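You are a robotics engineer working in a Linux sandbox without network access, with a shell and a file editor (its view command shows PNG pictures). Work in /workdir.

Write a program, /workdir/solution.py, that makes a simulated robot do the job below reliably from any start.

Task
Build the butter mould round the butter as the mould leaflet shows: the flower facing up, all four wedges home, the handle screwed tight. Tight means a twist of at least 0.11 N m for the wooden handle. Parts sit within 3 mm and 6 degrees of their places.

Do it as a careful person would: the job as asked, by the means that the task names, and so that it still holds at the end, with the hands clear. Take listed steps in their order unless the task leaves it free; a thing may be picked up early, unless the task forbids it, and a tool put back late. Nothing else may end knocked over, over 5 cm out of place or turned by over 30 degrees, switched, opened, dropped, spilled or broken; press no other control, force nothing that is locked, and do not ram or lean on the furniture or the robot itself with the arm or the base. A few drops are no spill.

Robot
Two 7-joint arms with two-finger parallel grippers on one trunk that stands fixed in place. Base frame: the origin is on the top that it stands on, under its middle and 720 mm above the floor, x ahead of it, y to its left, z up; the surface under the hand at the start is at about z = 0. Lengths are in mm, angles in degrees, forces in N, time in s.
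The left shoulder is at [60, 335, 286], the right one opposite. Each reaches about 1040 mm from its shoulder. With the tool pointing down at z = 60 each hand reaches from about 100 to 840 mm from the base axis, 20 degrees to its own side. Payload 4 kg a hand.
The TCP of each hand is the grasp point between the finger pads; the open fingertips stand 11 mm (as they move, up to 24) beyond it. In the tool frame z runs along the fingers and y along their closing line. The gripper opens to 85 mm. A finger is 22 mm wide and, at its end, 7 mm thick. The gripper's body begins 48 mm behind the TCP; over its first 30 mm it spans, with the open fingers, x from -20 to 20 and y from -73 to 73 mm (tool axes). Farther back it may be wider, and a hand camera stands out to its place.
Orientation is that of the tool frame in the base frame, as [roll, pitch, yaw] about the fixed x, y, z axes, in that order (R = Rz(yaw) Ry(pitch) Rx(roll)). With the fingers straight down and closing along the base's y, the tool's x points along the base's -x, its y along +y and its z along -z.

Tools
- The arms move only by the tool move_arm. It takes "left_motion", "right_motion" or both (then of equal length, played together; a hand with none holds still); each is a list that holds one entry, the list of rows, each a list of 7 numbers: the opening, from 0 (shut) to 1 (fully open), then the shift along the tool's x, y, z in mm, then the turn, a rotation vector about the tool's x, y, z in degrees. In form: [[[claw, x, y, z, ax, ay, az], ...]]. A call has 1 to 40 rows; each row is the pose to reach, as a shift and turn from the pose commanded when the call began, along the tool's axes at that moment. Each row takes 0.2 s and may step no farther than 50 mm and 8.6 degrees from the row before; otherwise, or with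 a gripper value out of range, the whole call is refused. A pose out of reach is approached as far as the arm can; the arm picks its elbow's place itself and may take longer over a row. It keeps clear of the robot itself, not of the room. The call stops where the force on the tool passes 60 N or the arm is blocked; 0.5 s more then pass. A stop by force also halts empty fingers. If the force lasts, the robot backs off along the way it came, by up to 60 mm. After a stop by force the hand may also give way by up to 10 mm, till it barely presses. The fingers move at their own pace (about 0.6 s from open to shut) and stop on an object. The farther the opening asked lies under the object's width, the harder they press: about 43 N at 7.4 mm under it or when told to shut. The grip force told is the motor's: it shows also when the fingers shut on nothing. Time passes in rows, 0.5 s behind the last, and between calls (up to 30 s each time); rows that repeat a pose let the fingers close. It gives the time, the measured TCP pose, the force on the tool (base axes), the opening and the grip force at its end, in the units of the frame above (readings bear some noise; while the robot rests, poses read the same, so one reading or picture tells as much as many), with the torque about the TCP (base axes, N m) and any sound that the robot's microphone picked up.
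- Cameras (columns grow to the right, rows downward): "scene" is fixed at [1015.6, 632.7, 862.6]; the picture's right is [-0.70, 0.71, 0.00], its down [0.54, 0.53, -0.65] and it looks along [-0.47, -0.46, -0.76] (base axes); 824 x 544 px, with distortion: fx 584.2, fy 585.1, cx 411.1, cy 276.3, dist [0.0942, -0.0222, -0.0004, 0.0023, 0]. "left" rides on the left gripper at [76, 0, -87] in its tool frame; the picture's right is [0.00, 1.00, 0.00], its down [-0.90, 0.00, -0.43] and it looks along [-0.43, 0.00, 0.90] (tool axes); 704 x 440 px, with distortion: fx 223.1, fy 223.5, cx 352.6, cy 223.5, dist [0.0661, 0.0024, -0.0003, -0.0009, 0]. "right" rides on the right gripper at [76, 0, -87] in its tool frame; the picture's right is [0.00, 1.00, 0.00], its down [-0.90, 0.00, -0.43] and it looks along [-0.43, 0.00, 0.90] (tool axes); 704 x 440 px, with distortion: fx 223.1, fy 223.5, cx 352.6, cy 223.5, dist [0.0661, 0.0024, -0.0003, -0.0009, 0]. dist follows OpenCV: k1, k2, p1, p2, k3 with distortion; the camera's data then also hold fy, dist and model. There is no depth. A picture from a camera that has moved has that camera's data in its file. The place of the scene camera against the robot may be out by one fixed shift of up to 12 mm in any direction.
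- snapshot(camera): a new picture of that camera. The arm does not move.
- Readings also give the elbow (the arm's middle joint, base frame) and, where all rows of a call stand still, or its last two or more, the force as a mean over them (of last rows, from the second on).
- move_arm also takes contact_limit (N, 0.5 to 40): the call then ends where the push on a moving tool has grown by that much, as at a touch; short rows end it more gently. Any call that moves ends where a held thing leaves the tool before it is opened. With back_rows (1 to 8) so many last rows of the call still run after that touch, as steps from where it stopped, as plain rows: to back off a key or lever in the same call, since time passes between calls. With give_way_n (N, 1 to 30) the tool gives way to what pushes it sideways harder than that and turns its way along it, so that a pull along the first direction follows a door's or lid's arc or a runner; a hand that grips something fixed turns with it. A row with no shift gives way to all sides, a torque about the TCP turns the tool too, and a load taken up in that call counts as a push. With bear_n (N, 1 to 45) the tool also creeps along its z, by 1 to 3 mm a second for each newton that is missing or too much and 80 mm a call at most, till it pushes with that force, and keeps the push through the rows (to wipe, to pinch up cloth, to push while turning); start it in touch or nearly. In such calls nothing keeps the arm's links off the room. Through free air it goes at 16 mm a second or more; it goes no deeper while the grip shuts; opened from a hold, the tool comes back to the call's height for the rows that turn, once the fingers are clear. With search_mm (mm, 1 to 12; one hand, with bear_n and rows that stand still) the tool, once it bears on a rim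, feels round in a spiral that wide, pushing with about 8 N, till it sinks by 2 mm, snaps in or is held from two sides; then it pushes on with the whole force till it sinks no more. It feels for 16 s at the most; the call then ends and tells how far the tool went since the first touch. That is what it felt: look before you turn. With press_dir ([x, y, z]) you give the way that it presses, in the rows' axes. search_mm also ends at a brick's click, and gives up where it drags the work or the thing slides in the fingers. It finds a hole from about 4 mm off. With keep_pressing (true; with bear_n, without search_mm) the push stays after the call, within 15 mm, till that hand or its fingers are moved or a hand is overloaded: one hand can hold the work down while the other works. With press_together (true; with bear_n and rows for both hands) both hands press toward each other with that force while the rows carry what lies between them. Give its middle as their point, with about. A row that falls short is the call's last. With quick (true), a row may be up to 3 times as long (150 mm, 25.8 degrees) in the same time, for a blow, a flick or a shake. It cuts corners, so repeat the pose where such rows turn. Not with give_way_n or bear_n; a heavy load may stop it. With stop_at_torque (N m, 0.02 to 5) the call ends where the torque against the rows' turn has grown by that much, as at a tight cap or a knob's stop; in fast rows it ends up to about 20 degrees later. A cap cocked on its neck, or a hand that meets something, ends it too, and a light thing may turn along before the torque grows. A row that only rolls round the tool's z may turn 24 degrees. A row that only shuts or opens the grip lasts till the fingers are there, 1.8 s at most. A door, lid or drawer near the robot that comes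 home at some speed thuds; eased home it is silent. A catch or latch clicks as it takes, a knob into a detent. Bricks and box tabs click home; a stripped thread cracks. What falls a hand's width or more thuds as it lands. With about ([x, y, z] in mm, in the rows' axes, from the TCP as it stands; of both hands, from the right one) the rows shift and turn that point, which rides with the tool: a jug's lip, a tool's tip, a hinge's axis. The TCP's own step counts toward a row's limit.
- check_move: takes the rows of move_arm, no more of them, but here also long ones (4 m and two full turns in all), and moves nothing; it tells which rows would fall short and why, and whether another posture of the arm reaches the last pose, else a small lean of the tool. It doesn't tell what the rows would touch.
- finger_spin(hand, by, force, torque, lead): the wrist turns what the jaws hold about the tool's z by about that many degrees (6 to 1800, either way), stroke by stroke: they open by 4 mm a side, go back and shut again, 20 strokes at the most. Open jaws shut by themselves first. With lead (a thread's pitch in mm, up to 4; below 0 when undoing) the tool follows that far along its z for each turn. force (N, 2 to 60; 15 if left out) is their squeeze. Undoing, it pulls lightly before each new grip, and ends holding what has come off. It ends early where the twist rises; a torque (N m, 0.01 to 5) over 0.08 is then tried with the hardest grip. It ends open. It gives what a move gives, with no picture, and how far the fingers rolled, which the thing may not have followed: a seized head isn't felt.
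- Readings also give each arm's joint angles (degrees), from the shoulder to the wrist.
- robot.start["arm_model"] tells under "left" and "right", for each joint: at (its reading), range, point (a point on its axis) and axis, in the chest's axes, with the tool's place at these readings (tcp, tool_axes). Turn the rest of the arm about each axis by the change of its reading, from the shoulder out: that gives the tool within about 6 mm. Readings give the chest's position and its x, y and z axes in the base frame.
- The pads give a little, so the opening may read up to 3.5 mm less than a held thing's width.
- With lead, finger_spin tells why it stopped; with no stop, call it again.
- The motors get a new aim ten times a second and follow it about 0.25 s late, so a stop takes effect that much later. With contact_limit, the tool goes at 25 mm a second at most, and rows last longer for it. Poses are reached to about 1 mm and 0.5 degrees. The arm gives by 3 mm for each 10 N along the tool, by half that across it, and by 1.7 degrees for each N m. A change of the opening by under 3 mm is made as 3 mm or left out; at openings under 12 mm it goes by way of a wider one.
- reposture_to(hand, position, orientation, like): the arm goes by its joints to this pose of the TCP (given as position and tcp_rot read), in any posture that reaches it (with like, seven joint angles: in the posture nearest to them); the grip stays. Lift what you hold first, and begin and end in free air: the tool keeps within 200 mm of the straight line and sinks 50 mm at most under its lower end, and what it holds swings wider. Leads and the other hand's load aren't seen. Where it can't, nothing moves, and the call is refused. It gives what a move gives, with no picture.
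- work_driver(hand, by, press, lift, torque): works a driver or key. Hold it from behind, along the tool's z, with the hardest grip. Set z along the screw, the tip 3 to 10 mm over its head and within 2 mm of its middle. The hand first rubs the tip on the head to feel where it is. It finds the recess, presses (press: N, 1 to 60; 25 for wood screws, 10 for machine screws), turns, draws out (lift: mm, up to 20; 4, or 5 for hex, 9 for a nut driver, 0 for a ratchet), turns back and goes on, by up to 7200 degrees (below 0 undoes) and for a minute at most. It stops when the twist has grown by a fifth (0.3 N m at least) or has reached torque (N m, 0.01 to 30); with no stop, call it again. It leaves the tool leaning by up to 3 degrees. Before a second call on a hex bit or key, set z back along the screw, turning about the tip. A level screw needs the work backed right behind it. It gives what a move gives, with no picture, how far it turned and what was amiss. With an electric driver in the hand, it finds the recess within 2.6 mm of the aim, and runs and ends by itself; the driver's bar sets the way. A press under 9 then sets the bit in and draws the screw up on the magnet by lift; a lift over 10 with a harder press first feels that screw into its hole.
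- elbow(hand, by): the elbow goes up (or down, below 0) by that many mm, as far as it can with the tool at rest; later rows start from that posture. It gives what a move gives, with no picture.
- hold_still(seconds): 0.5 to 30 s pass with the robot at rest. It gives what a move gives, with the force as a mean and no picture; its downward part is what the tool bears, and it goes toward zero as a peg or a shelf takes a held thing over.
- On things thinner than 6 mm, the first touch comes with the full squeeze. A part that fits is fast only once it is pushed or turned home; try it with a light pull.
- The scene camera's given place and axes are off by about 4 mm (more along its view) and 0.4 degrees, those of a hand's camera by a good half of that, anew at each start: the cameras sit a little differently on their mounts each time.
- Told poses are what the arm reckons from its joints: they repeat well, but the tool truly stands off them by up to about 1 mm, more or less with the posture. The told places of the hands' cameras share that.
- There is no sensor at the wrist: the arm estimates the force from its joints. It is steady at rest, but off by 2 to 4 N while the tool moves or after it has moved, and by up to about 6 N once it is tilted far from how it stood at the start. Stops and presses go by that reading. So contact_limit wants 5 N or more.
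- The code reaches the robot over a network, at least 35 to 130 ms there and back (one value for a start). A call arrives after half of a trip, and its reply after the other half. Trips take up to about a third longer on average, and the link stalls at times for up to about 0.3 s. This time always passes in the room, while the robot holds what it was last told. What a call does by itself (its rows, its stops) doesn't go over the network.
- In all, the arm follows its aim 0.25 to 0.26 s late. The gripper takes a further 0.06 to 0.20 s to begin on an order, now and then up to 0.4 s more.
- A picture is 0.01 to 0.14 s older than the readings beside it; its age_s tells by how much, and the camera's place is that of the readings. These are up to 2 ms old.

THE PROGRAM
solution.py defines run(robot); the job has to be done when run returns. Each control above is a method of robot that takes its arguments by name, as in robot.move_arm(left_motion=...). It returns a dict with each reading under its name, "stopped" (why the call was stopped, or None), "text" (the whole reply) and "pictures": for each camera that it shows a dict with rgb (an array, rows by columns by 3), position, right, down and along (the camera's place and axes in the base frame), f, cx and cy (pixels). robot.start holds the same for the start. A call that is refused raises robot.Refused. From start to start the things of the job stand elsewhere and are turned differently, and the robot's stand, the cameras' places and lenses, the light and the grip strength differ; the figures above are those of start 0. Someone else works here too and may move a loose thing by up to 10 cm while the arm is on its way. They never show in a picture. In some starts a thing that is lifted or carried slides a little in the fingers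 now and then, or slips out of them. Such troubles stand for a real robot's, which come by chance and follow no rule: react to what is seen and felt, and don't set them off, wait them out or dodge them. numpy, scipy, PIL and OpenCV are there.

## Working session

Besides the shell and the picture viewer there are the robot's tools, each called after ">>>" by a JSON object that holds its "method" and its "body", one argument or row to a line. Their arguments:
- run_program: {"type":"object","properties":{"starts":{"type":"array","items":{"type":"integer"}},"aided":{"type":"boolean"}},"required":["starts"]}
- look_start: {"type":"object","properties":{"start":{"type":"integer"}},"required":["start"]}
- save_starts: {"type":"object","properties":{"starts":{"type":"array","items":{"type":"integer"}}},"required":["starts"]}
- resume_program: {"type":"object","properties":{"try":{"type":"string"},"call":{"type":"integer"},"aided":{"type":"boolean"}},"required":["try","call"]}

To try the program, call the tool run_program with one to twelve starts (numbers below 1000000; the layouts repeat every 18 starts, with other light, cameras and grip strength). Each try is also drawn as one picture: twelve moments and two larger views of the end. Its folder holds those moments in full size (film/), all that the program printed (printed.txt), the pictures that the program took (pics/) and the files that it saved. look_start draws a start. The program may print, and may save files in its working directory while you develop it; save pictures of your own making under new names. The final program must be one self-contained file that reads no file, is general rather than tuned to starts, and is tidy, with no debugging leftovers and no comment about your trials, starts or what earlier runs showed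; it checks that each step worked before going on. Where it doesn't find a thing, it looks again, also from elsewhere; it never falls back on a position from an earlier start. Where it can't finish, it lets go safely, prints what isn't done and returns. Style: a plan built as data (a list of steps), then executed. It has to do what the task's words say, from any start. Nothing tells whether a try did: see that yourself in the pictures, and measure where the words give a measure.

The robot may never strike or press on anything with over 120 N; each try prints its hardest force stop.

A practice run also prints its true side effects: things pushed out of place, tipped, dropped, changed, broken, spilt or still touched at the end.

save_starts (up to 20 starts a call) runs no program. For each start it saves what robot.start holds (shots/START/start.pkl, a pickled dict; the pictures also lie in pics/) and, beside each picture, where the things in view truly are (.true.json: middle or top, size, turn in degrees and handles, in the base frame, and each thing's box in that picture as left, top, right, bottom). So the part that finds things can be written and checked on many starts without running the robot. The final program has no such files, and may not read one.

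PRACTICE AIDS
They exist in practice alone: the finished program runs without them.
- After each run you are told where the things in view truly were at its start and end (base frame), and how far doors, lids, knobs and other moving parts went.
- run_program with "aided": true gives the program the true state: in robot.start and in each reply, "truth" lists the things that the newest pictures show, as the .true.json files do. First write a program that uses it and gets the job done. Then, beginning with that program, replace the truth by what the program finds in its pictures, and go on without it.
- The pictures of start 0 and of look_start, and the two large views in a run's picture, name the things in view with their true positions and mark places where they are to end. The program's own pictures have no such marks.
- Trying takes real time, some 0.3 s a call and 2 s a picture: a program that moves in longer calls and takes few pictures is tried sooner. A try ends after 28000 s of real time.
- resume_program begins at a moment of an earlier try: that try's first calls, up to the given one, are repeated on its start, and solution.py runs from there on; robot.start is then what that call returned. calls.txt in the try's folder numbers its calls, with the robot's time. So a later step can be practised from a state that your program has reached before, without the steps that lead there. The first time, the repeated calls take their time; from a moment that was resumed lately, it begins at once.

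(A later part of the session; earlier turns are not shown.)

View /workdir/runs/034_start17/film.png

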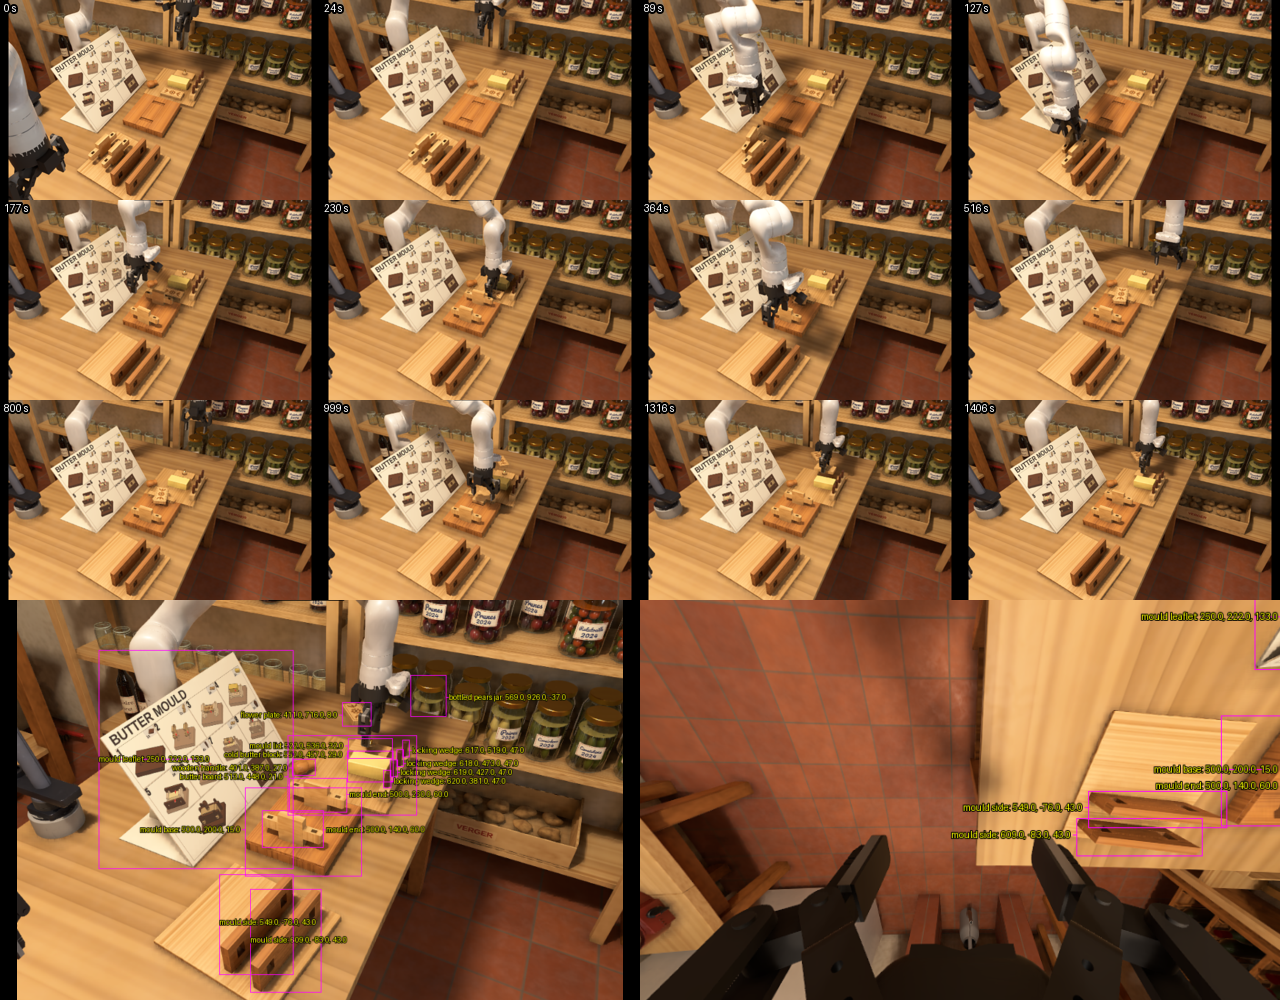

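```bash
cd /workdir; sed -n 2,44p runs/034_start17/log.txt | grep -v "^#" | cut -c1-220; echo ...; sed -n 255,480p runs/034_start17/log.txt | grep -v "look$" | grep -v "^#.*elbo" | sed -e 's/ j7=.*j=\[[^]]*\]//' | cut -c1-200 | head -170
```

```text
  SETBACK resumed (resume at call 120) cpu 0
  hunted#132 10s, lost: ['plate']
  review: base[500.43 199.45   0.    -0.02  -0.01  -0.02] terr=0.7 q=0.60 l=74 n=856 [499.95 199.1    0.    -0.02  -0.01  -0.01] 
  review: end[499.65 258.79  24.03  -0.02  -0.01  -0.06] terr=39.6 q=0.17 l=27 n=499 [499.49 259.44  23.89  -0.02  -0.03  -0.17] 
  review: end[499.9  138.85  24.06  -0.02  -0.01  -0.17] terr=1.2 q=0.85 l=75 n=566 [500.3  138.97  24.32  -0.04  -0.08  -0.19] 
  suspect: plate[499.05 286.93  52.64 178.23  -6.62 105.45] terr=9.4 q=0.65 l=21 n=229 [498.36 287.07  51.92 178.34  -4.01 105.78]  fit#1
  found: plate[498.36 287.07  51.92 178.34  -4.01 105.78] terr=10.2 q=0.65 l=21 n=229 [498.36 287.07  51.92 178.34  -4.01 105.78] 
  suspect: end[650.89 295.6   84.94  47.56   8.11 -81.17] terr=145.0 q=0.14 l=10 n=524 [647.6  295.64  80.04  41.91  10.78 -82.49]  fit#2
  suspect: end[652.3  299.19  83.64 -48.37  12.13  76.81] terr=146.9 q=0.13 l=10 n=499 [653.49 298.62  86.51 -47.31  11.08  77.12]  fit#3
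  hunted#132 148s, lost: ['end']
...
#324 t=901.0 move 2  p=[453.7 191.0 170.8] r=[-179.9 -0.2 -89.8] F=[0.3 0.0 1.5] w=84.7 g=0.1 
#325 t=901.8 move 1  p=[453.7 191.0 170.8] r=[-179.9 -0.2 -89.8] F=[0.3 0.0 1.7] w=84.7 g=0.1 
#326 t=903.4 move 5  p=[454.2 191.0 210.6] r=[-179.9 -0.2 -89.8] F=[1.0 -0.8 1.7] w=84.7 g=0.1 
#327 t=908.8 move 24  p=[501.2 323.8 174.2] r=[-179.7 0.1 71.7] F=[0.9 -1.2 1.2] w=84.7 g=0.1 
#328 t=910.2 move 4  p=[505.5 339.1 169.5] r=[180.0 -0.1 89.8] F=[0.2 -0.7 1.4] w=84.7 g=0.2 
#330 t=913.8 move 14  p=[456.0 338.5 170.3] r=[-179.7 0.0 0.1] F=[0.4 0.8 1.1] w=84.7 g=0.0 
#332 t=915.8 move 6  p=[515.7 238.7 169.8] r=[-179.7 0.1 0.2] F=[1.5 0.9 1.5] w=84.7 g=0.1 
#334 t=919.5 move 15  p=[455.7 229.1 169.7] r=[179.9 -0.1 -90.2] F=[0.7 0.5 1.8] w=84.7 g=0.2 
  hunted#335 12s, lost: ['end']
  review: base[499.97 199.17   0.    -0.02  -0.01  -0.04] terr=0.8 q=0.60 l=51 n=790 [500.05 199.3    0.    -0.02  -0.01  -0.03] 
  review: handle[ 414.77  408.69   24.95   -0.     84.97 -120.69] terr=0.8 q=0.71 l=70 n=234 [ 414.89  409.08   24.98  -29.09   84.82 -149.97] 
  review: wedge[619.2  380.34  13.01  -0.03  -0.04   0.41] terr=1.3 q=0.78 l=0 n=108 [619.47 380.97  12.74  -0.03  -0.05  -0.33] 
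  review: end[499.99 139.05  24.06  -0.02  -0.01  -0.19] terr=1.0 q=0.84 l=82 n=397 [500.34 139.17  24.76  -0.09  -0.06  -0.26] 
  review: plate[499.63 286.95  57.62 179.79  -3.7  105.68] terr=4.4 q=0.81 l=71 n=344 [500.26 287.75  61.85 179.98   0.02 106.18] 
#336 t=945.3 move 6  p=[517.0 317.2 101.2] r=[179.9 -0.1 -90.1] F=[-0.6 -1.6 1.4] w=84.7 g=0.1 
#338 t=949.1 move 15  p=[474.3 290.9 101.6] r=[-180.0 0.0 0.1] F=[-0.3 0.3 1.9] w=84.7 g=0.1 
#340 t=952.8 move 14  p=[516.8 266.4 101.5] r=[-179.9 -0.1 90.0] F=[0.3 -0.1 1.4] w=84.7 g=0.0 
  suspect: end[497.58 255.82  38.42  90.    -0.01 178.  ] terr=0.8 q=0.79 l=75 n=226 [497.34 255.8   38.29  89.97  -0.03 178.08]  fit#9
  found: end[497.34 255.8   38.29  89.97  -0.03 178.08] terr=0.9 q=0.79 l=75 n=226 [497.34 255.8   38.29  89.97  -0.03 178.08] 
  hunted#335 11s, lost: []
#342 t=953.8 move 1  p=[516.8 266.4 101.6] r=[-180.0 -0.1 89.9] F=[0.4 -0.2 1.2] w=84.7 g=0.0 
=== step 0 left end (resume at call 342) cpu 2169
  grip: plate[500.26 287.75  61.85 179.98   0.02 106.18] terr=0.4 1.40 [ 500.65  286.4    69.49 -179.98    3.98  -73.82] 73.60 [450.   670.    16.   180.     0.   130.66] [450.92 668.93  23.64 180.   
#343 t=968.9 move 23  p=[453.3 329.1 129.8] r=[-179.7 0.1 -70.0] F=[0.0 -0.7 1.3] w=73.9 g=0.1 
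#344 t=969.9 move 2  p=[451.1 331.0 130.0] r=[-179.8 0.1 -74.0] F=[0.9 0.7 1.7] w=73.9 g=0.1 
#346 t=971.5 move 4  p=[501.2 283.7 105.0] r=[180.0 3.8 -73.9] F=[0.8 -0.8 1.7] w=73.9 g=0.0 
  inspect: plate[500.26 287.75  61.85 179.98   0.02 106.18] terr=0.4 q=0.81 l=79 n=166 [ 499.95  287.66   61.56 -179.99    0.05  106.24]  fit#10
#348 t=972.8 move 2  p=[501.3 283.8 105.0] r=[180.0 3.8 -73.9] F=[0.7 -0.9 1.6] w=73.9 g=0.1 
#349 t=975.4 move 10 {'contact_limit': 8} p=[500.3 285.7 69.1] r=[180.0 3.8 -73.9] F=[0.1 0.9 2.3] w=73.9 g=0.1 
#350 t=977.1 move 1  p=[500.4 285.8 69.4] r=[180.0 3.7 -73.9] F=[-0.1 0.8 2.4] w=53.9 g=40.7 
#351 t=978.6 move 4  p=[500.5 286.4 83.4] r=[180.0 3.7 -73.9] F=[0.3 0.3 2.1] w=53.9 g=41.3 
#352 t=984.6 move 26  p=[450.2 668.3 66.2] r=[180.0 4.1 -49.3] F=[0.2 0.4 0.7] w=53.9 g=41.0 
  held: plate[ 448.92  669.79   58.37 -180.     -0.35  130.7 ] terr=0.7 q=0.87 l=87 n=90 [448.39 669.59  58.46 180.    -0.52 130.59] 0.88 [-0.23  0.56 -0.02  0.09 -0.23  0.1 ]  fit#11
#354 t=988.9 move 18 {'contact_limit': 6} p=[451.8 669.1 23.6] r=[180.0 3.7 -49.3] F=[-0.4 0.0 1.8] w=53.9 g=40.3 stopped in row 17 (left hand): the force on the tool changed by as much as was asked; 
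#355 t=990.1 move 1  p=[451.9 669.2 23.5] r=[180.0 3.7 -49.3] F=[-0.4 0.4 1.7] w=68.0 g=0.1 
#356 t=991.7 move 5  p=[453.8 667.1 63.4] r=[180.0 3.7 -49.3] F=[0.3 0.6 0.2] w=68.0 g=0.1 
  grip: end[497.34 255.8   38.29  89.97  -0.03 178.08] terr=0.9 1.40 [ 499.57  321.98   54.09 -179.96   37.97   88.11] 76 [520.   390.    10.     0.     0.     6.82] [518.13 405.66  76.23 180.   -52. 
#357 t=999.3 move 22  p=[532.4 235.0 107.2] r=[180.0 0.0 88.1] F=[0.0 0.3 1.8] w=75.9 g=0.0 
#359 t=1001.8 move 8  p=[500.5 344.6 83.2] r=[179.7 37.7 88.0] F=[1.2 -0.6 0.7] w=75.9 g=0.1 
  inspect: end[497.34 255.8   38.29  89.97  -0.03 178.08] terr=0.9 q=0.84 l=86 n=241 [497.29 256.28  37.89  89.99   0.04 178.14]  fit#12
#361 t=1003.1 move 2  p=[500.2 345.5 81.8] r=[-179.7 37.9 88.3] F=[0.0 -1.5 0.6] w=75.9 g=0.1 
#362 t=1005.7 move 10 {'contact_limit': 8} p=[499.9 322.5 53.4] r=[-179.7 37.9 88.3] F=[-0.2 -2.3 0.6] w=75.9 g=0.1 
#363 t=1007.4 move 1  p=[500.6 323.3 55.0] r=[179.9 38.4 88.3] F=[1.7 -1.8 4.6] w=56.1 g=40.4 
#364 t=1008.9 move 4  p=[499.8 322.8 67.4] r=[179.9 38.2 88.1] F=[-1.1 -1.6 0.2] w=56.1 g=40.7 
#365 t=1016.9 move 35  p=[516.7 401.3 139.2] r=[180.0 -0.2 -72.0] F=[-0.6 -0.4 0.5] w=56.1 g=40.7 
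#366 t=1019.9 move 12  p=[517.5 407.0 119.6] r=[-180.0 -51.4 -83.3] F=[0.2 0.2 0.5] w=56.1 g=40.7 
  held: end[519.47 390.24  52.45   0.19   0.     6.7 ] terr=4.0 q=0.61 l=61 n=93 [519.01 391.09  51.12   0.12   0.18   6.78] 0.71 [-2.76  0.35  1.46  0.11 -0.08 -0.04]  fit#13
#368 t=1024.0 move 18 {'contact_limit': 6} p=[518.4 406.7 80.3] r=[179.9 -52.0 -83.2] F=[0.7 -0.4 1.3] w=56.1 g=40.9 stopped in row 16 (left hand): the force on the tool changed by as much as was aske
#369 t=1025.0 move 1  p=[518.4 406.7 80.3] r=[179.9 -52.0 -83.2] F=[0.9 -0.5 1.2] w=70.0 g=0.0 
#370 t=1026.6 move 5  p=[515.0 438.4 105.3] r=[179.9 -52.0 -83.2] F=[0.0 -1.2 -0.1] w=70.0 g=0.0 
  grip: end[520.   390.    10.     0.     0.     6.82] terr=0.5 1.40 [520.   390.    73.47 180.     0.     6.82] 42 [500.08 259.3   23.99  -0.02  -0.01  -0.03] [500.07 259.32  87.45 179.98  -0.01  -0.
#371 t=1032.2 move 24  p=[469.9 348.4 150.5] r=[-179.9 -0.2 6.8] F=[-0.6 0.3 2.9] w=42.0 g=0.1 
#373 t=1033.9 move 4  p=[519.3 389.9 125.1] r=[-179.9 -0.1 6.8] F=[-0.3 -0.7 1.1] w=42.0 g=0.0 
  inspect: end[520.   390.    10.     0.     0.     6.82] terr=0.5 q=0.77 l=77 n=266 [520.06 388.83  10.08  -0.01   0.03   6.69]  fit#14
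#375 t=1035.2 move 2  p=[519.7 388.9 125.2] r=[-179.9 -0.2 6.7] F=[-0.5 0.3 1.1] w=42.0 g=0.1 
#376 t=1038.4 move 13 {'contact_limit': 8} p=[520.4 388.8 73.6] r=[-179.9 -0.1 6.7] F=[-0.1 -0.5 2.1] w=42.0 g=0.0 
#377 t=1039.6 move 1  p=[520.3 388.7 73.6] r=[-179.8 -0.1 6.7] F=[0.0 0.0 1.6] w=16.1 g=40.8 
#378 t=1041.0 move 4  p=[519.7 388.8 87.2] r=[-179.8 0.0 6.7] F=[0.7 -0.4 0.6] w=16.1 g=40.7 
#379 t=1044.0 move 11  p=[500.4 259.0 121.9] r=[-179.9 0.1 0.3] F=[1.5 0.1 0.7] w=16.1 g=40.5 
  held: end[499.95 259.11  58.38   0.1    0.23   0.3 ] terr=0.9 q=0.81 l=81 n=74 [500.31 258.97  59.4    0.19   0.     0.28] 0.81 [ 0.21  0.18 -1.15  0.26  0.35  0.04]  fit#15
  base: base[500.05 199.3    0.    -0.02  -0.01  -0.03] terr=0.7 q=0.80 l=80 n=269 [499.8  199.22   0.26  -0.    -0.01   0.05]  fit#16
#381 t=1046.3 move 7 {'contact_limit': 8} p=[500.6 259.7 96.3] r=[-179.9 0.1 0.3] F=[1.4 -1.1 1.7] w=16.1 g=41.3 
  held: end[500.51 259.67  33.8    0.19   0.     0.28] terr=0.7 q=0.81 l=81 n=80 [500.55 259.17  33.89   0.3   -0.09   0.31] 0.81 [-0.03  0.57 -0.1   0.19  0.13 -0.02]  fit#17
  base: base[499.8  199.22   0.26  -0.    -0.01   0.05] terr=0.8 q=0.81 l=81 n=256 [499.88 198.89   0.27   0.01  -0.01   0.04]  fit#18
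#383 t=1050.0 move 13 {'contact_limit': 6} p=[499.9 259.5 87.5] r=[179.9 0.4 -0.2] F=[-1.3 -0.4 6.2] w=16.1 g=41.1 
  down: [-0.31 -0.13  0.81  0.09  0.22 -0.23] 
#384 t=1051.6 move 1  p=[499.7 259.6 87.4] r=[179.9 0.4 -0.2] F=[-0.2 -0.9 0.7] w=29.9 g=0.0 
#385 t=1053.2 move 5  p=[500.4 259.9 126.1] r=[179.8 0.3 -0.2] F=[0.7 0.5 0.5] w=29.9 g=0.0 
#386 t=1054.8 move 5  p=[454.9 223.6 134.8] r=[-180.0 -0.1 -0.2] F=[0.4 0.1 2.4] w=29.9 g=0.0 
  base: base[499.88 198.89   0.27   0.01  -0.01   0.04] terr=1.1 q=0.78 l=78 n=277 [500.15 199.11   0.31   0.01  -0.01  -0.07]  fit#19
  confirm: end[499.84 258.89  24.28   0.01  -0.01   0.04] terr=1.2 q=0.78 l=78 n=136 [499.29 258.91  24.47   0.     0.02  -0.2 ] [-0.93 -0.2   0.15 -0.    0.03 -0.13]  fit#20
#388 t=1056.0 move 1  p=[455.0 223.8 134.6] r=[-180.0 0.0 -0.2] F=[0.2 0.2 2.2] w=29.9 g=0.0 
=== step 2 flower plate (resume at call 388) cpu 2185
  grip: plate[450.   670.    16.   180.     0.   130.66] terr=1.4 1.40 [454.17 665.15  24.23 180.    36.   -49.34] 73.60 [ 455.21  663.93   50.8  -130.66   90.      0.  ] [460.58 657.69  57.2  180.   
#389 t=1064.7 move 15  p=[387.4 689.1 96.9] r=[-179.9 -0.2 -49.3] F=[0.7 -0.1 1.8] w=73.7 g=0.0 
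#391 t=1067.0 move 7  p=[477.5 638.7 71.8] r=[-179.8 36.0 -49.2] F=[1.2 0.2 1.7] w=73.7 g=0.1 
  inspect: plate[450.   670.    16.   180.     0.   130.66] terr=1.4 q=0.80 l=78 n=154 [450.48 670.44  15.62 180.     0.06 130.56]  fit#21
#393 t=1068.3 move 2  p=[477.3 638.8 71.9] r=[-179.8 35.9 -49.3] F=[0.9 0.1 1.7] w=73.7 g=0.1 
#394 t=1071.7 move 14 {'contact_limit': 8} p=[454.1 665.6 23.7] r=[179.6 36.0 -49.6] F=[0.9 -0.3 2.0] w=73.7 g=0.0 
#395 t=1073.4 move 1  p=[454.2 665.5 23.9] r=[179.6 36.0 -49.6] F=[0.7 -0.3 2.0] w=53.9 g=40.6 
#396 t=1074.9 move 4  p=[454.4 665.4 38.2] r=[179.6 36.0 -49.6] F=[0.0 0.5 0.0] w=53.9 g=40.8 
#397 t=1082.7 move 33  p=[460.2 658.8 95.4] r=[-179.9 0.0 112.5] F=[1.0 -0.5 0.6] w=53.9 g=40.8 
#398 t=1085.9 move 13  p=[461.2 657.9 99.6] r=[-180.0 -54.0 130.7] F=[1.3 0.8 0.8] w=53.9 g=40.7 
  held: plate[455.8  664.18  93.43   0.    89.94 130.7 ] terr=0.7 q=0.71 l=71 n=81 [456.35 663.13  92.21 -81.16  89.77  49.73] 0.78 [-2.45 -0.05  0.61  0.38 -0.33 -0.24]  fit#22
#400 t=1090.3 move 18 {'contact_limit': 6} p=[460.4 658.2 57.3] r=[180.0 -54.4 130.3] F=[1.8 -1.0 3.7] w=53.9 g=40.7  the left upper arm leant on something, up to 18 N
#401 t=1091.5 move 1  p=[460.7 658.2 55.8] r=[179.8 -54.3 130.5] F=[1.6 0.3 0.7] w=68.0 g=0.1  the left upper arm leant on something, up to 18 N
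#402 t=1093.1 move 5  p=[480.8 634.0 78.6] r=[180.0 -54.4 130.3] F=[0.9 -0.3 0.4] w=68.0 g=0.1  the left upper arm leant on something, up to 18 N
  drag: plate[ 455.21  663.93   50.8  -130.66   90.      0.  ] terr=0.2 [466.97 686.97 125.94 180.     0.    45.  ] [20.  0.  0.] 
#403 t=1118.4 move 26  p=[466.6 687.2 156.0] r=[-179.8 0.0 45.1] F=[1.3 -0.1 1.5] w=0.0 g=28.8 
#404 t=1122.8 move 19 {'contact_limit': 6} p=[467.5 687.3 125.5] r=[-179.8 0.1 45.2] F=[1.0 1.0 1.7] w=0.0 g=29.1 stopped in row 19 (left hand): the force on the tool changed by as much as was asked; 
#405 t=1124.6 move 6  p=[468.0 688.0 125.4] r=[-179.8 0.0 45.2] F=[0.1 0.2 6.8] w=0.0 g=30.9 
#406 t=1126.6 move 7 {'contact_limit': 14} p=[487.9 687.9 127.1] r=[-179.8 -0.1 45.2] F=[0.2 0.6 9.9] w=0.0 g=29.1 
#407 t=1128.2 move 5  p=[486.9 686.8 152.5] r=[-179.8 0.0 45.2] F=[-0.2 -0.6 0.3] w=0.0 g=28.3 
#408 t=1130.6 move 9  p=[476.4 750.6 168.1] r=[180.0 0.0 89.9] F=[1.2 -1.1 1.2] w=85.1 g=0.1 
#411 t=1135.6 move 14  p=[426.8 751.2 169.7] r=[179.9 -0.1 0.1] F=[0.2 -1.9 1.8] w=85.1 g=0.0 
#413 t=1137.5 move 6  p=[487.0 651.1 169.9] r=[179.9 -0.1 0.2] F=[1.6 -1.0 1.2] w=85.1 g=0.0 
#415 t=1141.3 move 15  p=[426.9 640.8 170.6] r=[179.8 0.1 -89.8] F=[1.1 -0.8 1.5] w=85.1 g=0.1 
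#417 t=1150.8 move 7  p=[538.4 556.8 80.0] r=[-179.9 0.1 -90.2] F=[0.3 -1.1 1.5] w=85.1 g=0.0 
#419 t=1154.7 move 15  p=[494.8 532.4 80.3] r=[179.9 -0.2 0.0] F=[1.6 1.1 0.7] w=85.1 g=0.0 
#421 t=1158.6 move 15  p=[538.2 506.8 80.5] r=[180.0 -0.1 90.1] F=[0.7 0.2 2.3] w=85.1 g=0.1 
  suspect: plate[ 520.24  532.17   25.12 -179.81   -0.02    0.96] terr=158.3 q=0.76 l=76 n=244 [ 519.41  532.6    24.82 -179.98   -0.06    0.91]  fit#23
  found: plate[ 519.41  532.6    24.82 -179.98   -0.06    0.91] terr=157.7 q=0.76 l=76 n=244 [ 519.41  532.6    24.82 -179.98   -0.06    0.91] 
  hunted#416 8s, lost: []
  review: lid[520.13 532.54  10.42  -0.03  -0.05   1.  ] terr=0.5 q=0.71 l=65 n=585 [519.61 532.7   10.41  -0.06  -0.05   0.83] 
  review: plate[ 519.41  532.6    24.82 -179.98   -0.06    0.91] terr=157.7 q=0.73 l=60 n=329 [ 519.5   532.53   24.97 -179.95   -0.07    0.88] 
  grip: plate[ 519.5   532.53   24.97 -179.95   -0.07    0.88] terr=157.8 -1.50 [ 519.49  532.53   30.57 -179.95   -0.07    0.88] 73.60 [450.   670.    16.   180.     0.   130.66] [450.   670.    21.6
#423 t=1183.5 move 14  p=[464.9 496.6 90.5] r=[-179.9 0.0 0.8] F=[1.2 0.2 2.0] w=74.4 g=0.1 
#425 t=1185.3 move 5  p=[520.0 532.3 73.1] r=[-179.9 0.1 0.9] F=[0.6 -0.7 1.7] w=74.4 g=0.1 
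  inspect: plate[ 519.5   532.53   24.97 -179.95   -0.07    0.88] terr=157.8 q=0.76 l=80 n=133 [518.77 532.63  24.32 179.98   0.     0.94]  fit#24
#427 t=1186.6 move 2  p=[518.2 532.8 64.2] r=[-179.9 0.0 0.9] F=[1.5 0.5 1.6] w=74.4 g=0.0 
#428 t=1189.0 move 9 {'contact_limit': 8} p=[518.7 532.4 29.5] r=[179.6 -0.1 0.9] F=[1.1 0.9 2.3] w=74.4 g=0.0 
#429 t=1190.7 move 1  p=[519.0 532.1 30.5] r=[179.7 0.0 0.9] F=[1.0 0.3 1.3] w=53.9 g=40.6 
#430 t=1192.3 move 2  p=[519.0 532.1 30.6] r=[179.6 0.0 0.9] F=[1.0 0.2 1.8] w=53.9 g=40.6 
#431 t=1193.7 move 4  p=[518.9 532.2 44.2] r=[179.7 -0.1 0.9] F=[0.2 -0.8 1.5] w=53.9 g=40.6 
#432 t=1200.0 move 27  p=[449.6 670.0 63.7] r=[179.8 0.1 130.6] F=[0.7 -1.8 1.2] w=53.9 g=40.4 
  held: plate[449.77 669.84  57.52 179.8    0.1  130.6 ] terr=1.5 q=0.68 l=68 n=84 [449.6  669.6   58.59 179.8    0.11 130.49] 0.68 [ 0.02 -0.26 -1.31  0.09  0.16  0.21]  fit#25
#434 t=1202.5 move 18 {'contact_limit': 6} p=[450.3 670.7 36.4] r=[179.8 0.1 130.6] F=[-0.2 -0.4 1.9] w=53.9 g=40.6 stopped in row 8 (left hand): the force on the tool changed by as much as was asked;
#435 t=1208.3 move 25  p=[519.5 532.5 70.9] r=[-179.9 0.2 1.1] F=[0.9 -0.3 1.2] w=53.9 g=40.7 
  held: plate[ 519.18  532.79   65.79 -179.9     0.21    0.99] terr=218.2 q=0.79 l=79 n=91 [ 519.28  531.57   65.34 -179.89    0.19    1.11] 0.70 [-0.02  1.35  0.14 -0.12 -0.55 -0.32]  fit#26
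#437 t=1212.2 move 18 {'contact_limit': 6} p=[519.5 533.8 30.9] r=[-179.9 0.1 1.1] F=[-0.5 0.1 1.7] w=53.9 g=40.7 stopped in row 15 (left hand): the force on the tool changed by as much as was asked; 
#438 t=1213.2 move 1  p=[519.5 533.8 30.8] r=[-179.9 0.1 1.1] F=[0.2 -0.1 1.4] w=68.0 g=0.0 
#439 t=1214.8 move 5  p=[519.4 533.3 70.5] r=[-179.9 0.1 1.1] F=[1.0 -0.8 0.2] w=68.0 g=0.2 
  grip: plate[518.77 532.63  24.32 179.98   0.     0.94] terr=213.4 -1.50 [518.77 532.63  29.93 179.98   0.     0.94] 73.60 [450.   670.    16.   180.     0.   130.66] [450.   670.    21.6  180.     0
#440 t=1237.2 move 5  p=[464.0 496.5 89.6] r=[-179.9 0.0 1.1] F=[1.0 -0.2 1.1] w=73.9 g=0.1 
#442 t=1239.0 move 5  p=[518.8 533.1 72.0] r=[-179.9 0.1 1.1] F=[-0.3 1.0 0.5] w=73.9 g=0.1 
  inspect: plate[518.77 532.63  24.32 179.98   0.     0.94] terr=213.4 q=0.75 l=72 n=165 [519.93 533.29  24.91 177.74  -0.79   0.96]  fit#27
#444 t=1240.3 move 2  p=[519.2 534.7 65.5] r=[177.6 -0.7 1.0] F=[-0.7 1.3 1.3] w=73.9 g=0.1 
#445 t=1242.7 move 9 {'contact_limit': 8} p=[519.6 533.3 29.9] r=[177.6 -0.6 1.0] F=[0.6 0.7 1.6] w=73.9 g=0.1 
#446 t=1244.4 move 1  p=[520.1 533.1 31.5] r=[177.8 -0.7 1.0] F=[0.6 -0.2 4.1] w=54.3 g=40.8 
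#447 t=1246.1 move 2  p=[520.0 533.4 31.5] r=[177.8 -0.7 1.0] F=[1.8 0.5 3.8] w=54.3 g=40.8 
#448 t=1247.5 move 4  p=[519.5 533.3 44.0] r=[177.6 -0.9 1.0] F=[0.5 1.0 0.4] w=54.3 g=40.0 
#449 t=1253.8 move 27  p=[449.7 670.4 63.6] r=[-179.9 0.1 130.4] F=[0.4 -0.1 -0.4] w=54.3 g=41.0 
  held: plate[ 449.86  670.19   57.02 -179.9     0.01  130.4 ] terr=73.3 q=0.69 l=69 n=90 [ 449.76  669.44   57.17 -179.87    0.19  130.44] 0.71 [-0.56 -0.6  -0.25  0.14 -0.55  0.01]  fit#28
#451 t=1256.2 move 18 {'contact_limit': 6} p=[450.4 670.7 38.6] r=[-179.9 0.1 130.4] F=[1.0 0.5 0.9] w=54.3 g=40.5 stopped in row 8 (left hand): the force on the tool changed by as much as was asked; 
#452 t=1261.9 move 25  p=[520.9 533.1 73.3] r=[177.8 -1.1 1.2] F=[1.1 0.2 0.5] w=54.3 g=40.7 
  held: plate[520.26 533.4   66.84 177.83  -1.     1.24] terr=219.6 q=0.69 l=69 n=91 [520.66 532.05  66.84 177.86  -0.85   1.29] 0.61 [ 0.47  0.88 -1.46  0.23 -1.73  0.61]  fit#29
#454 t=1266.0 move 18 {'contact_limit': 6} p=[520.6 534.9 31.7] r=[178.0 -0.6 0.9] F=[-0.3 -0.8 1.3] w=54.3 g=40.4 stopped in row 16 (left hand): the force on the tool changed by as much as was asked;
#455 t=1267.2 move 1  p=[520.5 535.0 31.6] r=[177.5 -0.8 0.9] F=[0.1 0.3 1.2] w=68.0 g=0.1 
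#456 t=1268.8 move 5  p=[519.8 536.0 71.7] r=[177.5 -0.8 0.9] F=[-0.3 -1.3 1.2] w=68.0 g=0.1 
  grip: plate[519.93 533.29  24.91 177.74  -0.79   0.96] terr=213.7 -1.50 [519.85 533.51  30.51 177.74  -0.79   0.96] 73.60 [450.   670.    16.   180.     0.   130.66] [450.   670.    21.6  180.     0
#457 t=1291.5 move 4  p=[465.0 497.1 89.7] r=[179.8 -0.3 1.0] F=[0.5 0.8 1.5] w=73.9 g=0.1 
#459 t=1293.3 move 5  p=[518.9 534.9 65.2] r=[177.8 -1.0 1.1] F=[1.4 -1.5 2.4] w=73.9 g=0.0 
  inspect: plate[519.93 533.29  24.91 177.74  -0.79   0.96] terr=213.7 q=0.78 l=76 n=161 [520.48 534.2   24.86 179.98  -0.01   1.01]  fit#30
#461 t=1294.6 move 2  p=[520.4 534.2 65.3] r=[179.9 -0.1 1.2] F=[1.6 -0.6 2.9] w=73.9 g=0.1 
#462 t=1297.0 move 9 {'contact_limit': 8} p=[520.2 534.3 30.5] r=[179.9 -0.1 1.1] F=[0.4 0.5 1.8] w=73.9 g=0.0 
#463 t=1298.8 move 1  p=[520.2 534.4 30.7] r=[179.8 -0.1 1.1] F=[0.2 0.5 2.0] w=53.9 g=40.7 
#464 t=1300.3 move 2  p=[520.2 534.3 30.7] r=[179.9 -0.1 1.1] F=[0.4 0.2 1.7] w=53.9 g=40.6 
#465 t=1301.7 move 4  p=[520.4 534.6 44.7] r=[179.9 -0.1 1.1] F=[0.7 0.0 -1.4] w=53.9 g=40.7 
#466 t=1308.0 move 27  p=[450.2 669.8 63.7] r=[179.8 -0.1 130.3] F=[-0.3 0.2 -0.2] w=53.9 g=40.3 
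  held: plate[450.04 670.02  57.86 179.8   -0.01 130.3 ] terr=74.0 q=0.72 l=72 n=86 [450.26 669.35  58.28 179.81   0.04 130.09] 0.70 [-0.64 -0.28 -0.54  0.07  0.06  0.36]  fit#31
#468 t=1310.5 move 18 {'contact_limit': 6} p=[450.4 669.9 36.6] r=[179.9 -0.1 130.8] F=[0.5 0.6 2.8] w=53.9 g=40.5 stopped in row 8 (left hand): the force on the tool changed by as much as was asked; 
#469 t=1316.3 move 25  p=[520.3 533.8 72.2] r=[180.0 -0.1 1.2] F=[0.5 0.6 0.7] w=53.9 g=40.6 
  held: plate[ 519.92  534.06   66.78 -179.99    0.04    0.99] terr=218.5 q=0.79 l=79 n=91 [519.86 532.88  66.4  179.99   0.12   1.02] 0.80 [-0.1   1.25  0.42 -0.08 -0.12 -0.11]  fit#32
#471 t=1320.4 move 18 {'contact_limit': 6} p=[521.4 535.5 30.6] r=[180.0 -0.1 1.2] F=[1.6 0.0 2.0] w=53.9 g=40.8 stopped in row 16 (left hand): the force on the tool changed by as much as was asked; t
#472 t=1321.4 move 1  p=[521.4 535.4 30.6] r=[180.0 -0.1 1.2] F=[2.1 -0.1 1.4] w=68.0 g=0.1 
#473 t=1323.0 move 5  p=[520.9 535.0 71.4] r=[180.0 -0.1 1.2] F=[0.0 -0.8 0.8] w=68.0 g=0.1 
  grip: plate[520.48 534.2   24.86 179.98  -0.01   1.01] terr=212.9 -1.50 [520.48 534.2   30.46 179.98  -0.01   1.01] 73.60 [450.   670.    16.   180.     0.   130.66] [450.   670.    21.6  180.     0
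#474 t=1347.1 move 5  p=[465.9 498.6 89.5] r=[180.0 -0.2 1.2] F=[0.8 0.6 2.0] w=73.9 g=0.0 
#476 t=1348.9 move 5  p=[520.1 534.4 64.7] r=[179.9 0.0 0.8] F=[2.2 -0.5 1.0] w=73.9 g=0.1 
  inspect: plate[520.48 534.2   24.86 179.98  -0.01   1.01] terr=212.9 q=0.78 l=79 n=161 [521.38 534.85  24.84 179.97  -0.03   1.11]  fit#33
#478 t=1350.3 move 2  p=[521.2 534.9 65.1] r=[179.9 0.0 1.3] F=[1.8 -0.7 1.5] w=73.9 g=0.1 
#479 t=1352.7 move 9 {'contact_limit': 8} p=[521.1 534.8 29.7] r=[179.9 0.0 1.3] F=[2.3 -1.2 1.4] w=73.9 g=0.0 
#480 t=1354.4 move 1  p=[521.2 534.9 30.5] r=[-180.0 0.0 1.0] F=[0.7 0.2 1.0] w=53.9 g=40.5 
#481 t=1356.0 move 2  p=[521.2 535.0 30.5] r=[-180.0 0.0 1.0] F=[0.7 0.0 1.4] w=53.9 g=40.7 
#482 t=1357.4 move 4  p=[521.7 535.3 44.2] r=[-180.0 0.0 1.0] F=[1.8 -1.2 -1.4] w=53.9 g=41.2 
#483 t=1363.7 move 27  p=[449.9 670.0 63.2] r=[179.8 0.1 130.3] F=[0.4 0.8 1.1] w=53.9 g=40.6 
  held: plate[449.8  670.14  57.54 179.8    0.07 130.3 ] terr=73.6 q=0.70 l=70 n=85 [449.72 669.83  58.05 179.8    0.14 130.31] 0.70 [-0.19 -0.29 -0.53  0.02 -0.09  0.01]  fit#34
#485 t=1366.3 move 18 {'contact_limit': 6} p=[450.7 670.0 36.4] r=[179.9 0.1 130.8] F=[0.9 -1.2 3.2] w=53.9 g=40.5 stopped in row 8 (left hand): the force on the tool changed by as much as was asked; 
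#486 t=1372.0 move 25  p=[520.8 534.4 71.7] r=[179.7 0.0 1.2] F=[0.7 -1.2 0.0] w=53.9 g=41.1 
  held: plate[520.79 534.64  66.55 179.7    0.04   1.21] terr=218.0 q=0.79 l=79 n=90 [520.89 533.34  66.2  179.66  -0.01   1.31] 0.79 [ 0.08  1.36  0.38 -0.12  0.05 -0.16]  fit#35
```

```bash
cd /workdir; cat parts/b_vision.py
```

```text
# ---------------------------------------------------------------- pictures

def edge_field(image, blur):
    """Each pixel's edge direction as cos and sin of its double angle, faint edges counting less."""
    smooth = cv2.GaussianBlur(np.log(image + 25), (0, 0), 0.7)
    gx, gy = (cv2.Sobel(smooth, -1, i, 1 - i, scale=1 / 8) for i in (1, 0))
    xx, yy, xy = (cv2.GaussianBlur((a * b).sum(2), (0, 0), blur) for a, b in ((gx, gx), (gy, gy), (gx, gy)))
    return np.dstack([xx - yy, 2 * xy]) / (xx + yy + 0.04 ** 2)[..., None]


def hues(rgb):
    """Redness, yellowness and brightness, the first two made fairly proof against shade."""
    red, green, blue = np.moveaxis(np.log(rgb + 1), -1, 0)
    return np.stack([red - green + 0.15 * green, green - blue + 0.15 * green, green], -1)


def told_camera(picture):
    pose = frame(*picture["position"])
    axes = np.array([picture[name] for name in ("right", "down", "along")]).T
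    pose[:3, :3] = Rotation.from_matrix(axes).as_matrix()
    return pose


class View:
    """A picture of the hand camera, with the places of camera and tool."""

    def __init__(self, picture, tool, camera, gripper):
        self.picture, self.tool, self.camera, self.gripper = picture, tool, camera, gripper
        self.image = cv2.GaussianBlur(picture["rgb"].astype(np.float32), (0, 0), 0.6)
        self.field = edge_field(self.image, 1.3)
        self.free = self.free_of_gripper()

    def free_of_gripper(self):
        rows, columns = self.image.shape[:2]
        p = self.picture
        grid = np.dstack(np.meshgrid(np.arange(1.5, columns, 4), np.arange(1.5, rows, 4)))
        lens = np.array([[p["f"], 0, p["cx"]], [0, p["fy"], p["cy"]], [0, 0, 1]])
        flat = cv2.undistortPoints(grid.reshape(-1, 1, 2), lens, np.array(p["dist"], float)).reshape(-1, 2)
        eye = inv(self.tool) @ self.camera
        ways = np.c_[flat, np.ones(len(flat))] @ eye[:3, :3].T * 200
        free = np.isinf(self.gripper.entry(eye[:3, 3] + ways * 0.1, ways, 2.5)).reshape(grid.shape[:2])
        return cv2.resize(free.astype(np.float32), (columns, rows))

    def pixels(self, points):
        """Where points show; those far outside the picture get a place outside it."""
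        p = self.picture
        local = (points - self.camera[:3, 3]) @ self.camera[:3, :3]
        x, y = np.moveaxis(local[..., :2] / np.maximum(local[..., 2:], 1e-3), -1, 0).clip(-2.5, 2.5)
        k1, k2, p1, p2, k3 = p["dist"]
        r = np.minimum(x * x + y * y, 4)
        scale = 1 + r * (k1 + r * (k2 + r * k3))
        return np.stack([p["f"] * (x * scale + 2 * p1 * x * y + p2 * (r + 2 * x * x)) + p["cx"],
                         p["fy"] * (y * scale + 2 * p2 * x * y + p1 * (r + 2 * y * y)) + p["cy"]], -1)

    def read(self, layer, pixels, mode=cv2.INTER_LINEAR):
        grid = pixels.reshape(len(pixels), -1, 2).astype(np.float32)
        return cv2.remap(layer, grid, None, mode).reshape(pixels.shape[:-1] + layer.shape[2:])

    def visible(self, shape, pose, others):
        """The stretches of a shape's edges that this picture can show."""
        eye = self.camera[:3, 3]
        chosen = shape.outline(carry(inv(pose), eye))
        points = carry(pose, shape.points[chosen])
        pixels = self.pixels(points)
        inside = ((pixels > 8) & (pixels < np.array(self.image.shape[1::-1]) - 8)).all(1)
        chosen, points = chosen[inside], points[inside]
        for other, place, margin in [(self.gripper, self.tool, 0.6), *((*o, -0.3) for o in others)]:
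            local = carry(inv(place), points)
            clear = np.isinf(other.entry(local, (carry(inv(place), eye) - local) * 0.85, margin))
            chosen, points = chosen[clear], points[clear]
        return chosen

    def strips(self, shape, pose, chosen):
        """The middles, lengthwise vectors and normals of these stretches in the picture."""
        middle, half = shape.points[chosen], shape.spans[chosen] * 0.4
        start, end = (self.pixels(carry(pose, middle + s * half)) for s in (-1, 1))
        return (start + end) / 2, end - start, unit((end - start)[:, ::-1] * [-1, 1])

    def match(self, shape, pose, others, reach):
        """For each visible stretch: its point, its normal, and the offset and strength of the edge near it."""
        chosen = self.visible(shape, pose, others)
        middle, along, normal = self.strips(shape, pose, chosen)
        apart = middle[:, None] - middle
        across, beside = abs((apart * normal).sum(2)), abs((apart * unit(along)).sum(2))
        twins = (abs(normal @ normal.T) > 0.95) & (across > 0.4) & (across < 2) & (beside < norm(along, axis=1) * 0.7)
        keep = (norm(along, axis=1) > 1) & ~twins.any(0)
        if not keep.any():
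            return np.zeros((0, 3)), np.zeros((0, 2)), np.zeros(0), np.zeros(0)
        chosen, middle, along, normal = chosen[keep], middle[keep], along[keep], normal[keep]
        offsets = np.arange(-reach - 1, reach + 1.01, 0.25)
        grid = (middle[:, None, None] + along[:, None, None] * np.linspace(-0.5, 0.5, 5)[:, None, None]
                + normal[:, None, None] * offsets[:, None])
        profile = self.read(self.image, grid, cv2.INTER_CUBIC).mean(1)
        slope, offsets = norm(profile[:, 4:] - profile[:, :-4], axis=2), offsets[2:-2]
        peaks = (slope[:, 1:-1] >= slope[:, 2:]) & (slope[:, 1:-1] > slope[:, :-2])
        merit = peaks * np.sqrt(slope[:, 1:-1]) * np.exp(-0.5 * (offsets[1:-1] / reach) ** 2)
        rows, best = np.arange(len(chosen)), merit.argmax(1) + 1
        before, peak, after = (slope[rows, best + k] for k in (-1, 0, 1))
        offset = offsets[best] + (0.125 * (before - after) / np.minimum(before - 2 * peak + after, -1e-6)).clip(-0.25, 0.25)
        contrast = peak / (profile[rows, best + 2].mean(1) + 25)
        strength = np.clip((contrast - 0.02) / 0.08, 0, 1) * peaks.any(1)
        return shape.points[chosen], normal, offset, strength

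    def leverage(self, points, normals, pose):
        """How far the points move along their normals in the picture as a pose shifts and turns."""
        rate = np.stack([((self.pixels(points + 0.05 * axis) - self.pixels(points - 0.05 * axis)) * normals).sum(1)
                         for axis in pose[:3, :3].T], 1) / 0.1
        return np.c_[rate, np.radians(np.cross(carry(inv(pose), points), rate))]


# ---------------------------------------------------------------- fitting a shape to pictures

@dataclass
class Fit:
    """A pose, and the share of the shape's edges that were met: in all views, and in the last one."""
    pose: np.ndarray
    quality: float
    latest: float
    count: int


def robust_step(leverage, offset, strength, reach, gone, spread):
    """The change that best explains the offsets, given what has changed already and what may."""
    change = np.zeros(len(spread))
    for _ in range(4):
        weight = strength / (1 + ((offset - leverage @ change) / max(0.4, reach / 4)) ** 2) / 0.6 ** 2
        change = np.linalg.solve(leverage.T @ (leverage * weight[:, None]) + np.diag(spread ** -2.0),
                                 leverage.T @ (weight * offset) - gone / spread ** 2)
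    return change


def upright_pivot(shape, pose):
    """Upright axes through the shape's middle."""
    lying = abs(pose[2, 0]) < 0.7
    return frame(*carry(pose, shape.middle), yaw=bearing(pose[:, 0] if lying else pose[:, 2]))


def sweep(shape, pose, pivot, limits, views, others):
    """The merit and pivot that lay the shape's edges best on the pictures', within limits of shift and turn."""
    steps = [1.5] * 3 + [min(3.0, np.degrees(2 / shape.radius))] * 3
    axes = [np.linspace(-limit, limit, 2 * min(int(np.ceil(limit / step)), 10) + 1) for limit, step in zip(limits, steps)]
    changes = np.array(list(itertools.product(*axes)))
    pivots = pivot @ from_change(changes)
    poses, merit, count = pivots @ inv(pivot) @ pose, np.zeros(len(changes)), 10
    for view in views:
        chosen = view.visible(shape, pose, others)
        chosen = chosen[::len(chosen) // 90 + 1]
        if len(chosen):
            x, y = view.strips(shape, pose, chosen)[2].T
            points = shape.points[chosen] @ poses[:, :3, :3].transpose(0, 2, 1) + poses[:, None, :3, 3]
            found = view.read(view.field, view.pixels(points))
            merit += found[..., 0] @ (x * x - y * y) + found[..., 1] @ (2 * x * y)
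            count += len(chosen)
    merit = merit / count - 0.02 * ((changes / np.maximum(limits, 1e-6)) ** 2).sum(1)
    return merit.max(), pivots[merit.argmax()]


def fit(shape, pose, spread, views, others=(), pivot=None, scan=None):
    """Refines a pose.

    spread is how far it may be off, along and about the pivot's axes (upright, through the
    shape's middle, if none is given); scan holds the limits of a coarse search made first.
    """
    start = upright_pivot(shape, pose) if pivot is None else pivot
    place, spread = inv(start) @ pose, np.array(spread, float)
    pivot = start if scan is None else sweep(shape, pose, start, scan, views, others)[1]
    for reach in (3.5, 2.5, 1.8, 1.5, 1.5):
        found = []
        for view in views:
            points, normals, offset, strength = view.match(shape, pivot @ place, others, reach)
            found.append((view.leverage(carry(pivot @ place, points), normals, pivot), offset, strength))
        leverage, offset, strength = map(np.concatenate, zip(*found))
        change = robust_step(leverage, offset, strength, reach, change_between(start, pivot), spread)
        pivot = pivot @ from_change(change)
    hits = strength * np.exp(-0.5 * ((offset - leverage @ change) / 0.7) ** 2)
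    latest = hits[len(hits) - len(found[-1][1]):]
    return Fit(pivot @ place, hits.sum() / (len(hits) + 5), latest.sum() / (len(latest) + 5), len(hits))


def unless_beaten(likely, other, lead):
    """The fit that was likelier beforehand, unless the other is better by this much."""
    return other if other.quality > likely.quality + lead else likely


def calibrate(pose, views):
    """Fits the base and the camera's seat on the hand together; returns the fit and the seat's error."""
    shape, start = SHAPES["base"], pose
    spread, error = np.array([9, 9, 0.001, 0.02, 0.02, 3, 2.5, 2.5, 4, 0.3, 0.3, 0.3]), np.eye(4)
    for reach in (7, 5, 3, 2, 1.5, 1.5, 1.5):
        found = []
        for view in views:
            view.camera = told_camera(view.picture) @ error
            points, normals, offset, strength = view.match(shape, pose, (), reach)
            points = carry(pose, points)
            found.append((np.c_[view.leverage(points, normals, pose), -view.leverage(points, normals, view.camera)],
                          offset, strength))
        leverage, offset, strength = map(np.concatenate, zip(*found))
        gone = np.r_[change_between(start, pose), change_between(np.eye(4), error)]
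        change = robust_step(leverage, offset, strength, reach, gone, spread)
        pose, error = pose @ from_change(change[:6]), error @ from_change(change[6:])
    return fit(shape, pose, spread[:6], views), error


# ---------------------------------------------------------------- searching the table

def resting(shape, roll=0.0, pitch=0.0, yaw=0.0, lean=np.eye(4)):
    """The shape turned this way, with its middle over the origin and its lowest point at z = 0."""
    pose = lean @ frame(roll=roll, pitch=pitch, yaw=yaw) @ frame(*-shape.middle)
    return raised(pose, -carry(pose, shape.corners)[:, 2].min())


def top_points(shape, pose):
    """Points of a shape's upper surface, and points just outside it as seen from above."""
    corners = carry(pose, shape.corners)
    low, high = corners.min(0), corners.max(0)
    step = max(2.0, np.sqrt(np.prod((high - low)[:2]) / 60))
    grid = np.dstack(np.meshgrid(*(np.arange(a - 3 * step, b + 3 * step, step) for a, b in zip(low[:2], high[:2]))))
    starts = np.c_[grid.reshape(-1, 2), np.full(grid.size // 2, high[2] + 1)]
    depth = high[2] - low[2] + 2
    local, ways = carry(inv(pose), starts), np.tile(-pose[2, :3] * depth, (len(starts), 1))
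    share = shape.entry(local, ways)
    inner = np.isfinite(shape.entry(local, ways, -1.5))
    outer = np.isinf(shape.entry(local, ways, 3)) & np.isfinite(shape.entry(local, ways, 3 + step))
    top = starts[inner] - UP * depth * share[inner, None]
    return top, np.c_[starts[outer, :2], np.full(outer.sum(), top[:, 2].mean())]


def likeness(colours, colour):
    return np.exp(-0.5 * (((colours - colour[0]) / colour[1]) ** 2).sum(-1)).astype(np.float32)


class Map:
    """Pictures laid onto level planes over a stretch of the table, to search them for one shape."""

    def __init__(self, shape, views, area, table_colour):
        self.shape, self.views, self.table_colour = shape, views, table_colour
        self.cell = 1.5 if shape.radius < 45 else 2.0 if shape.radius < 120 else 3.0
        self.border = int((1.4 * shape.radius + 12) / self.cell)
        self.xs, self.ys = (np.arange(low, high, self.cell) for low, high in area)
        wide = [np.arange(-self.border, len(a) + self.border) * self.cell + a[0] for a in (self.xs, self.ys)]
        self.grid, self.levels = np.dstack(np.meshgrid(*wide)), {}

    def level(self, z):
        """Edge directions (two layers) and likeness to the shape's colour on the plane at height z."""
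        z = 5 * round(z / 5)
        if z not in self.levels:
            points = np.dstack([self.grid, np.full(self.grid.shape[:2], z)])
            total, weights = 0, 0.15
            for view in self.views:
                pixels, ways = view.pixels(points), view.camera[:3, 3] - points
                weight = cv2.erode(view.read(view.free, pixels), np.ones((5, 5)))
                weight *= (unit(ways)[..., 2].clip(0) ** 5).astype(np.float32)
                flat = view.read(view.image, pixels)
                colour = likeness(hues(flat) - self.table_colour, self.shape.colour)
                total = total + np.dstack([edge_field(flat, 0.9), colour]) * weight[..., None]
                weights = weights + weight
            layers = total / weights[..., None]
            layers[..., :2] -= cv2.GaussianBlur(layers[..., :2], (0, 0), 5)
            self.levels[z] = cv2.split(layers)
        return self.levels[z]

    def candidates(self, pose, yaws, count):
        """The likeliest (merit, pose) of the shape resting as in pose, at any place and these yaws."""
        shape = self.shape
        chosen = shape.outline(carry(inv(pose), UP * 5000))
        spans = unit(shape.spans[chosen] @ pose[:3, :3].T)
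        level = np.flatnonzero(abs(spans[:, 2]) < 0.65)
        level = level[np.linspace(0, len(level) - 1, min(len(level), 70)).astype(int)]
        edges, headings = carry(pose, shape.points[chosen[level]]), bearing(spans[level].T)
        inner, outer = top_points(shape, pose)
        best, best_yaw = np.full((len(self.ys), len(self.xs)), -9, np.float32), np.zeros((len(self.ys), len(self.xs)))
        for yaw in yaws:
            merit, double = np.zeros_like(best), np.radians(2 * (headings + yaw))
            for points, layer, weights in ((edges, 0, -np.cos(double)), (edges, 1, -np.sin(double)),
                                           (inner, 2, np.full(len(inner), 0.35)), (outer, 2, np.full(len(outer), -0.25))):
                cells = np.round(carry(frame(yaw=yaw), points)[:, :2] / self.cell).astype(int) + self.border
                for (i, j), z, weight in zip(cells, points[:, 2], weights / len(points)):
                    part = self.level(z)[layer][j:j + len(self.ys), i:i + len(self.xs)]
                    cv2.scaleAdd(part, weight, merit, merit)
            best_yaw[merit > best] = yaw
            best = np.maximum(best, merit)
        rows, columns = np.nonzero(best == cv2.dilate(best, np.ones((7, 7))))
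        return [(best[j, i], frame(self.xs[i], self.ys[j], yaw=best_yaw[j, i]) @ pose)
                for j, i in sorted(zip(rows, columns), key=lambda cell: -best[cell])[:count]]


def colour_match(shape, pose, views, table_colour):
    """How much the top of a shape at this pose has the colour that it should have."""
    points, total, count = top_points(shape, pose)[0], 0, 1e-3
    for view in views:
        pixels = view.pixels(points)
        weight = view.read(view.free, pixels) * unit(view.camera[:3, 3] - points)[:, 2].clip(0) ** 4
        total += weight @ likeness(hues(view.read(view.image, pixels)) - table_colour, shape.colour)
        count += weight.sum()
    return total / count
```

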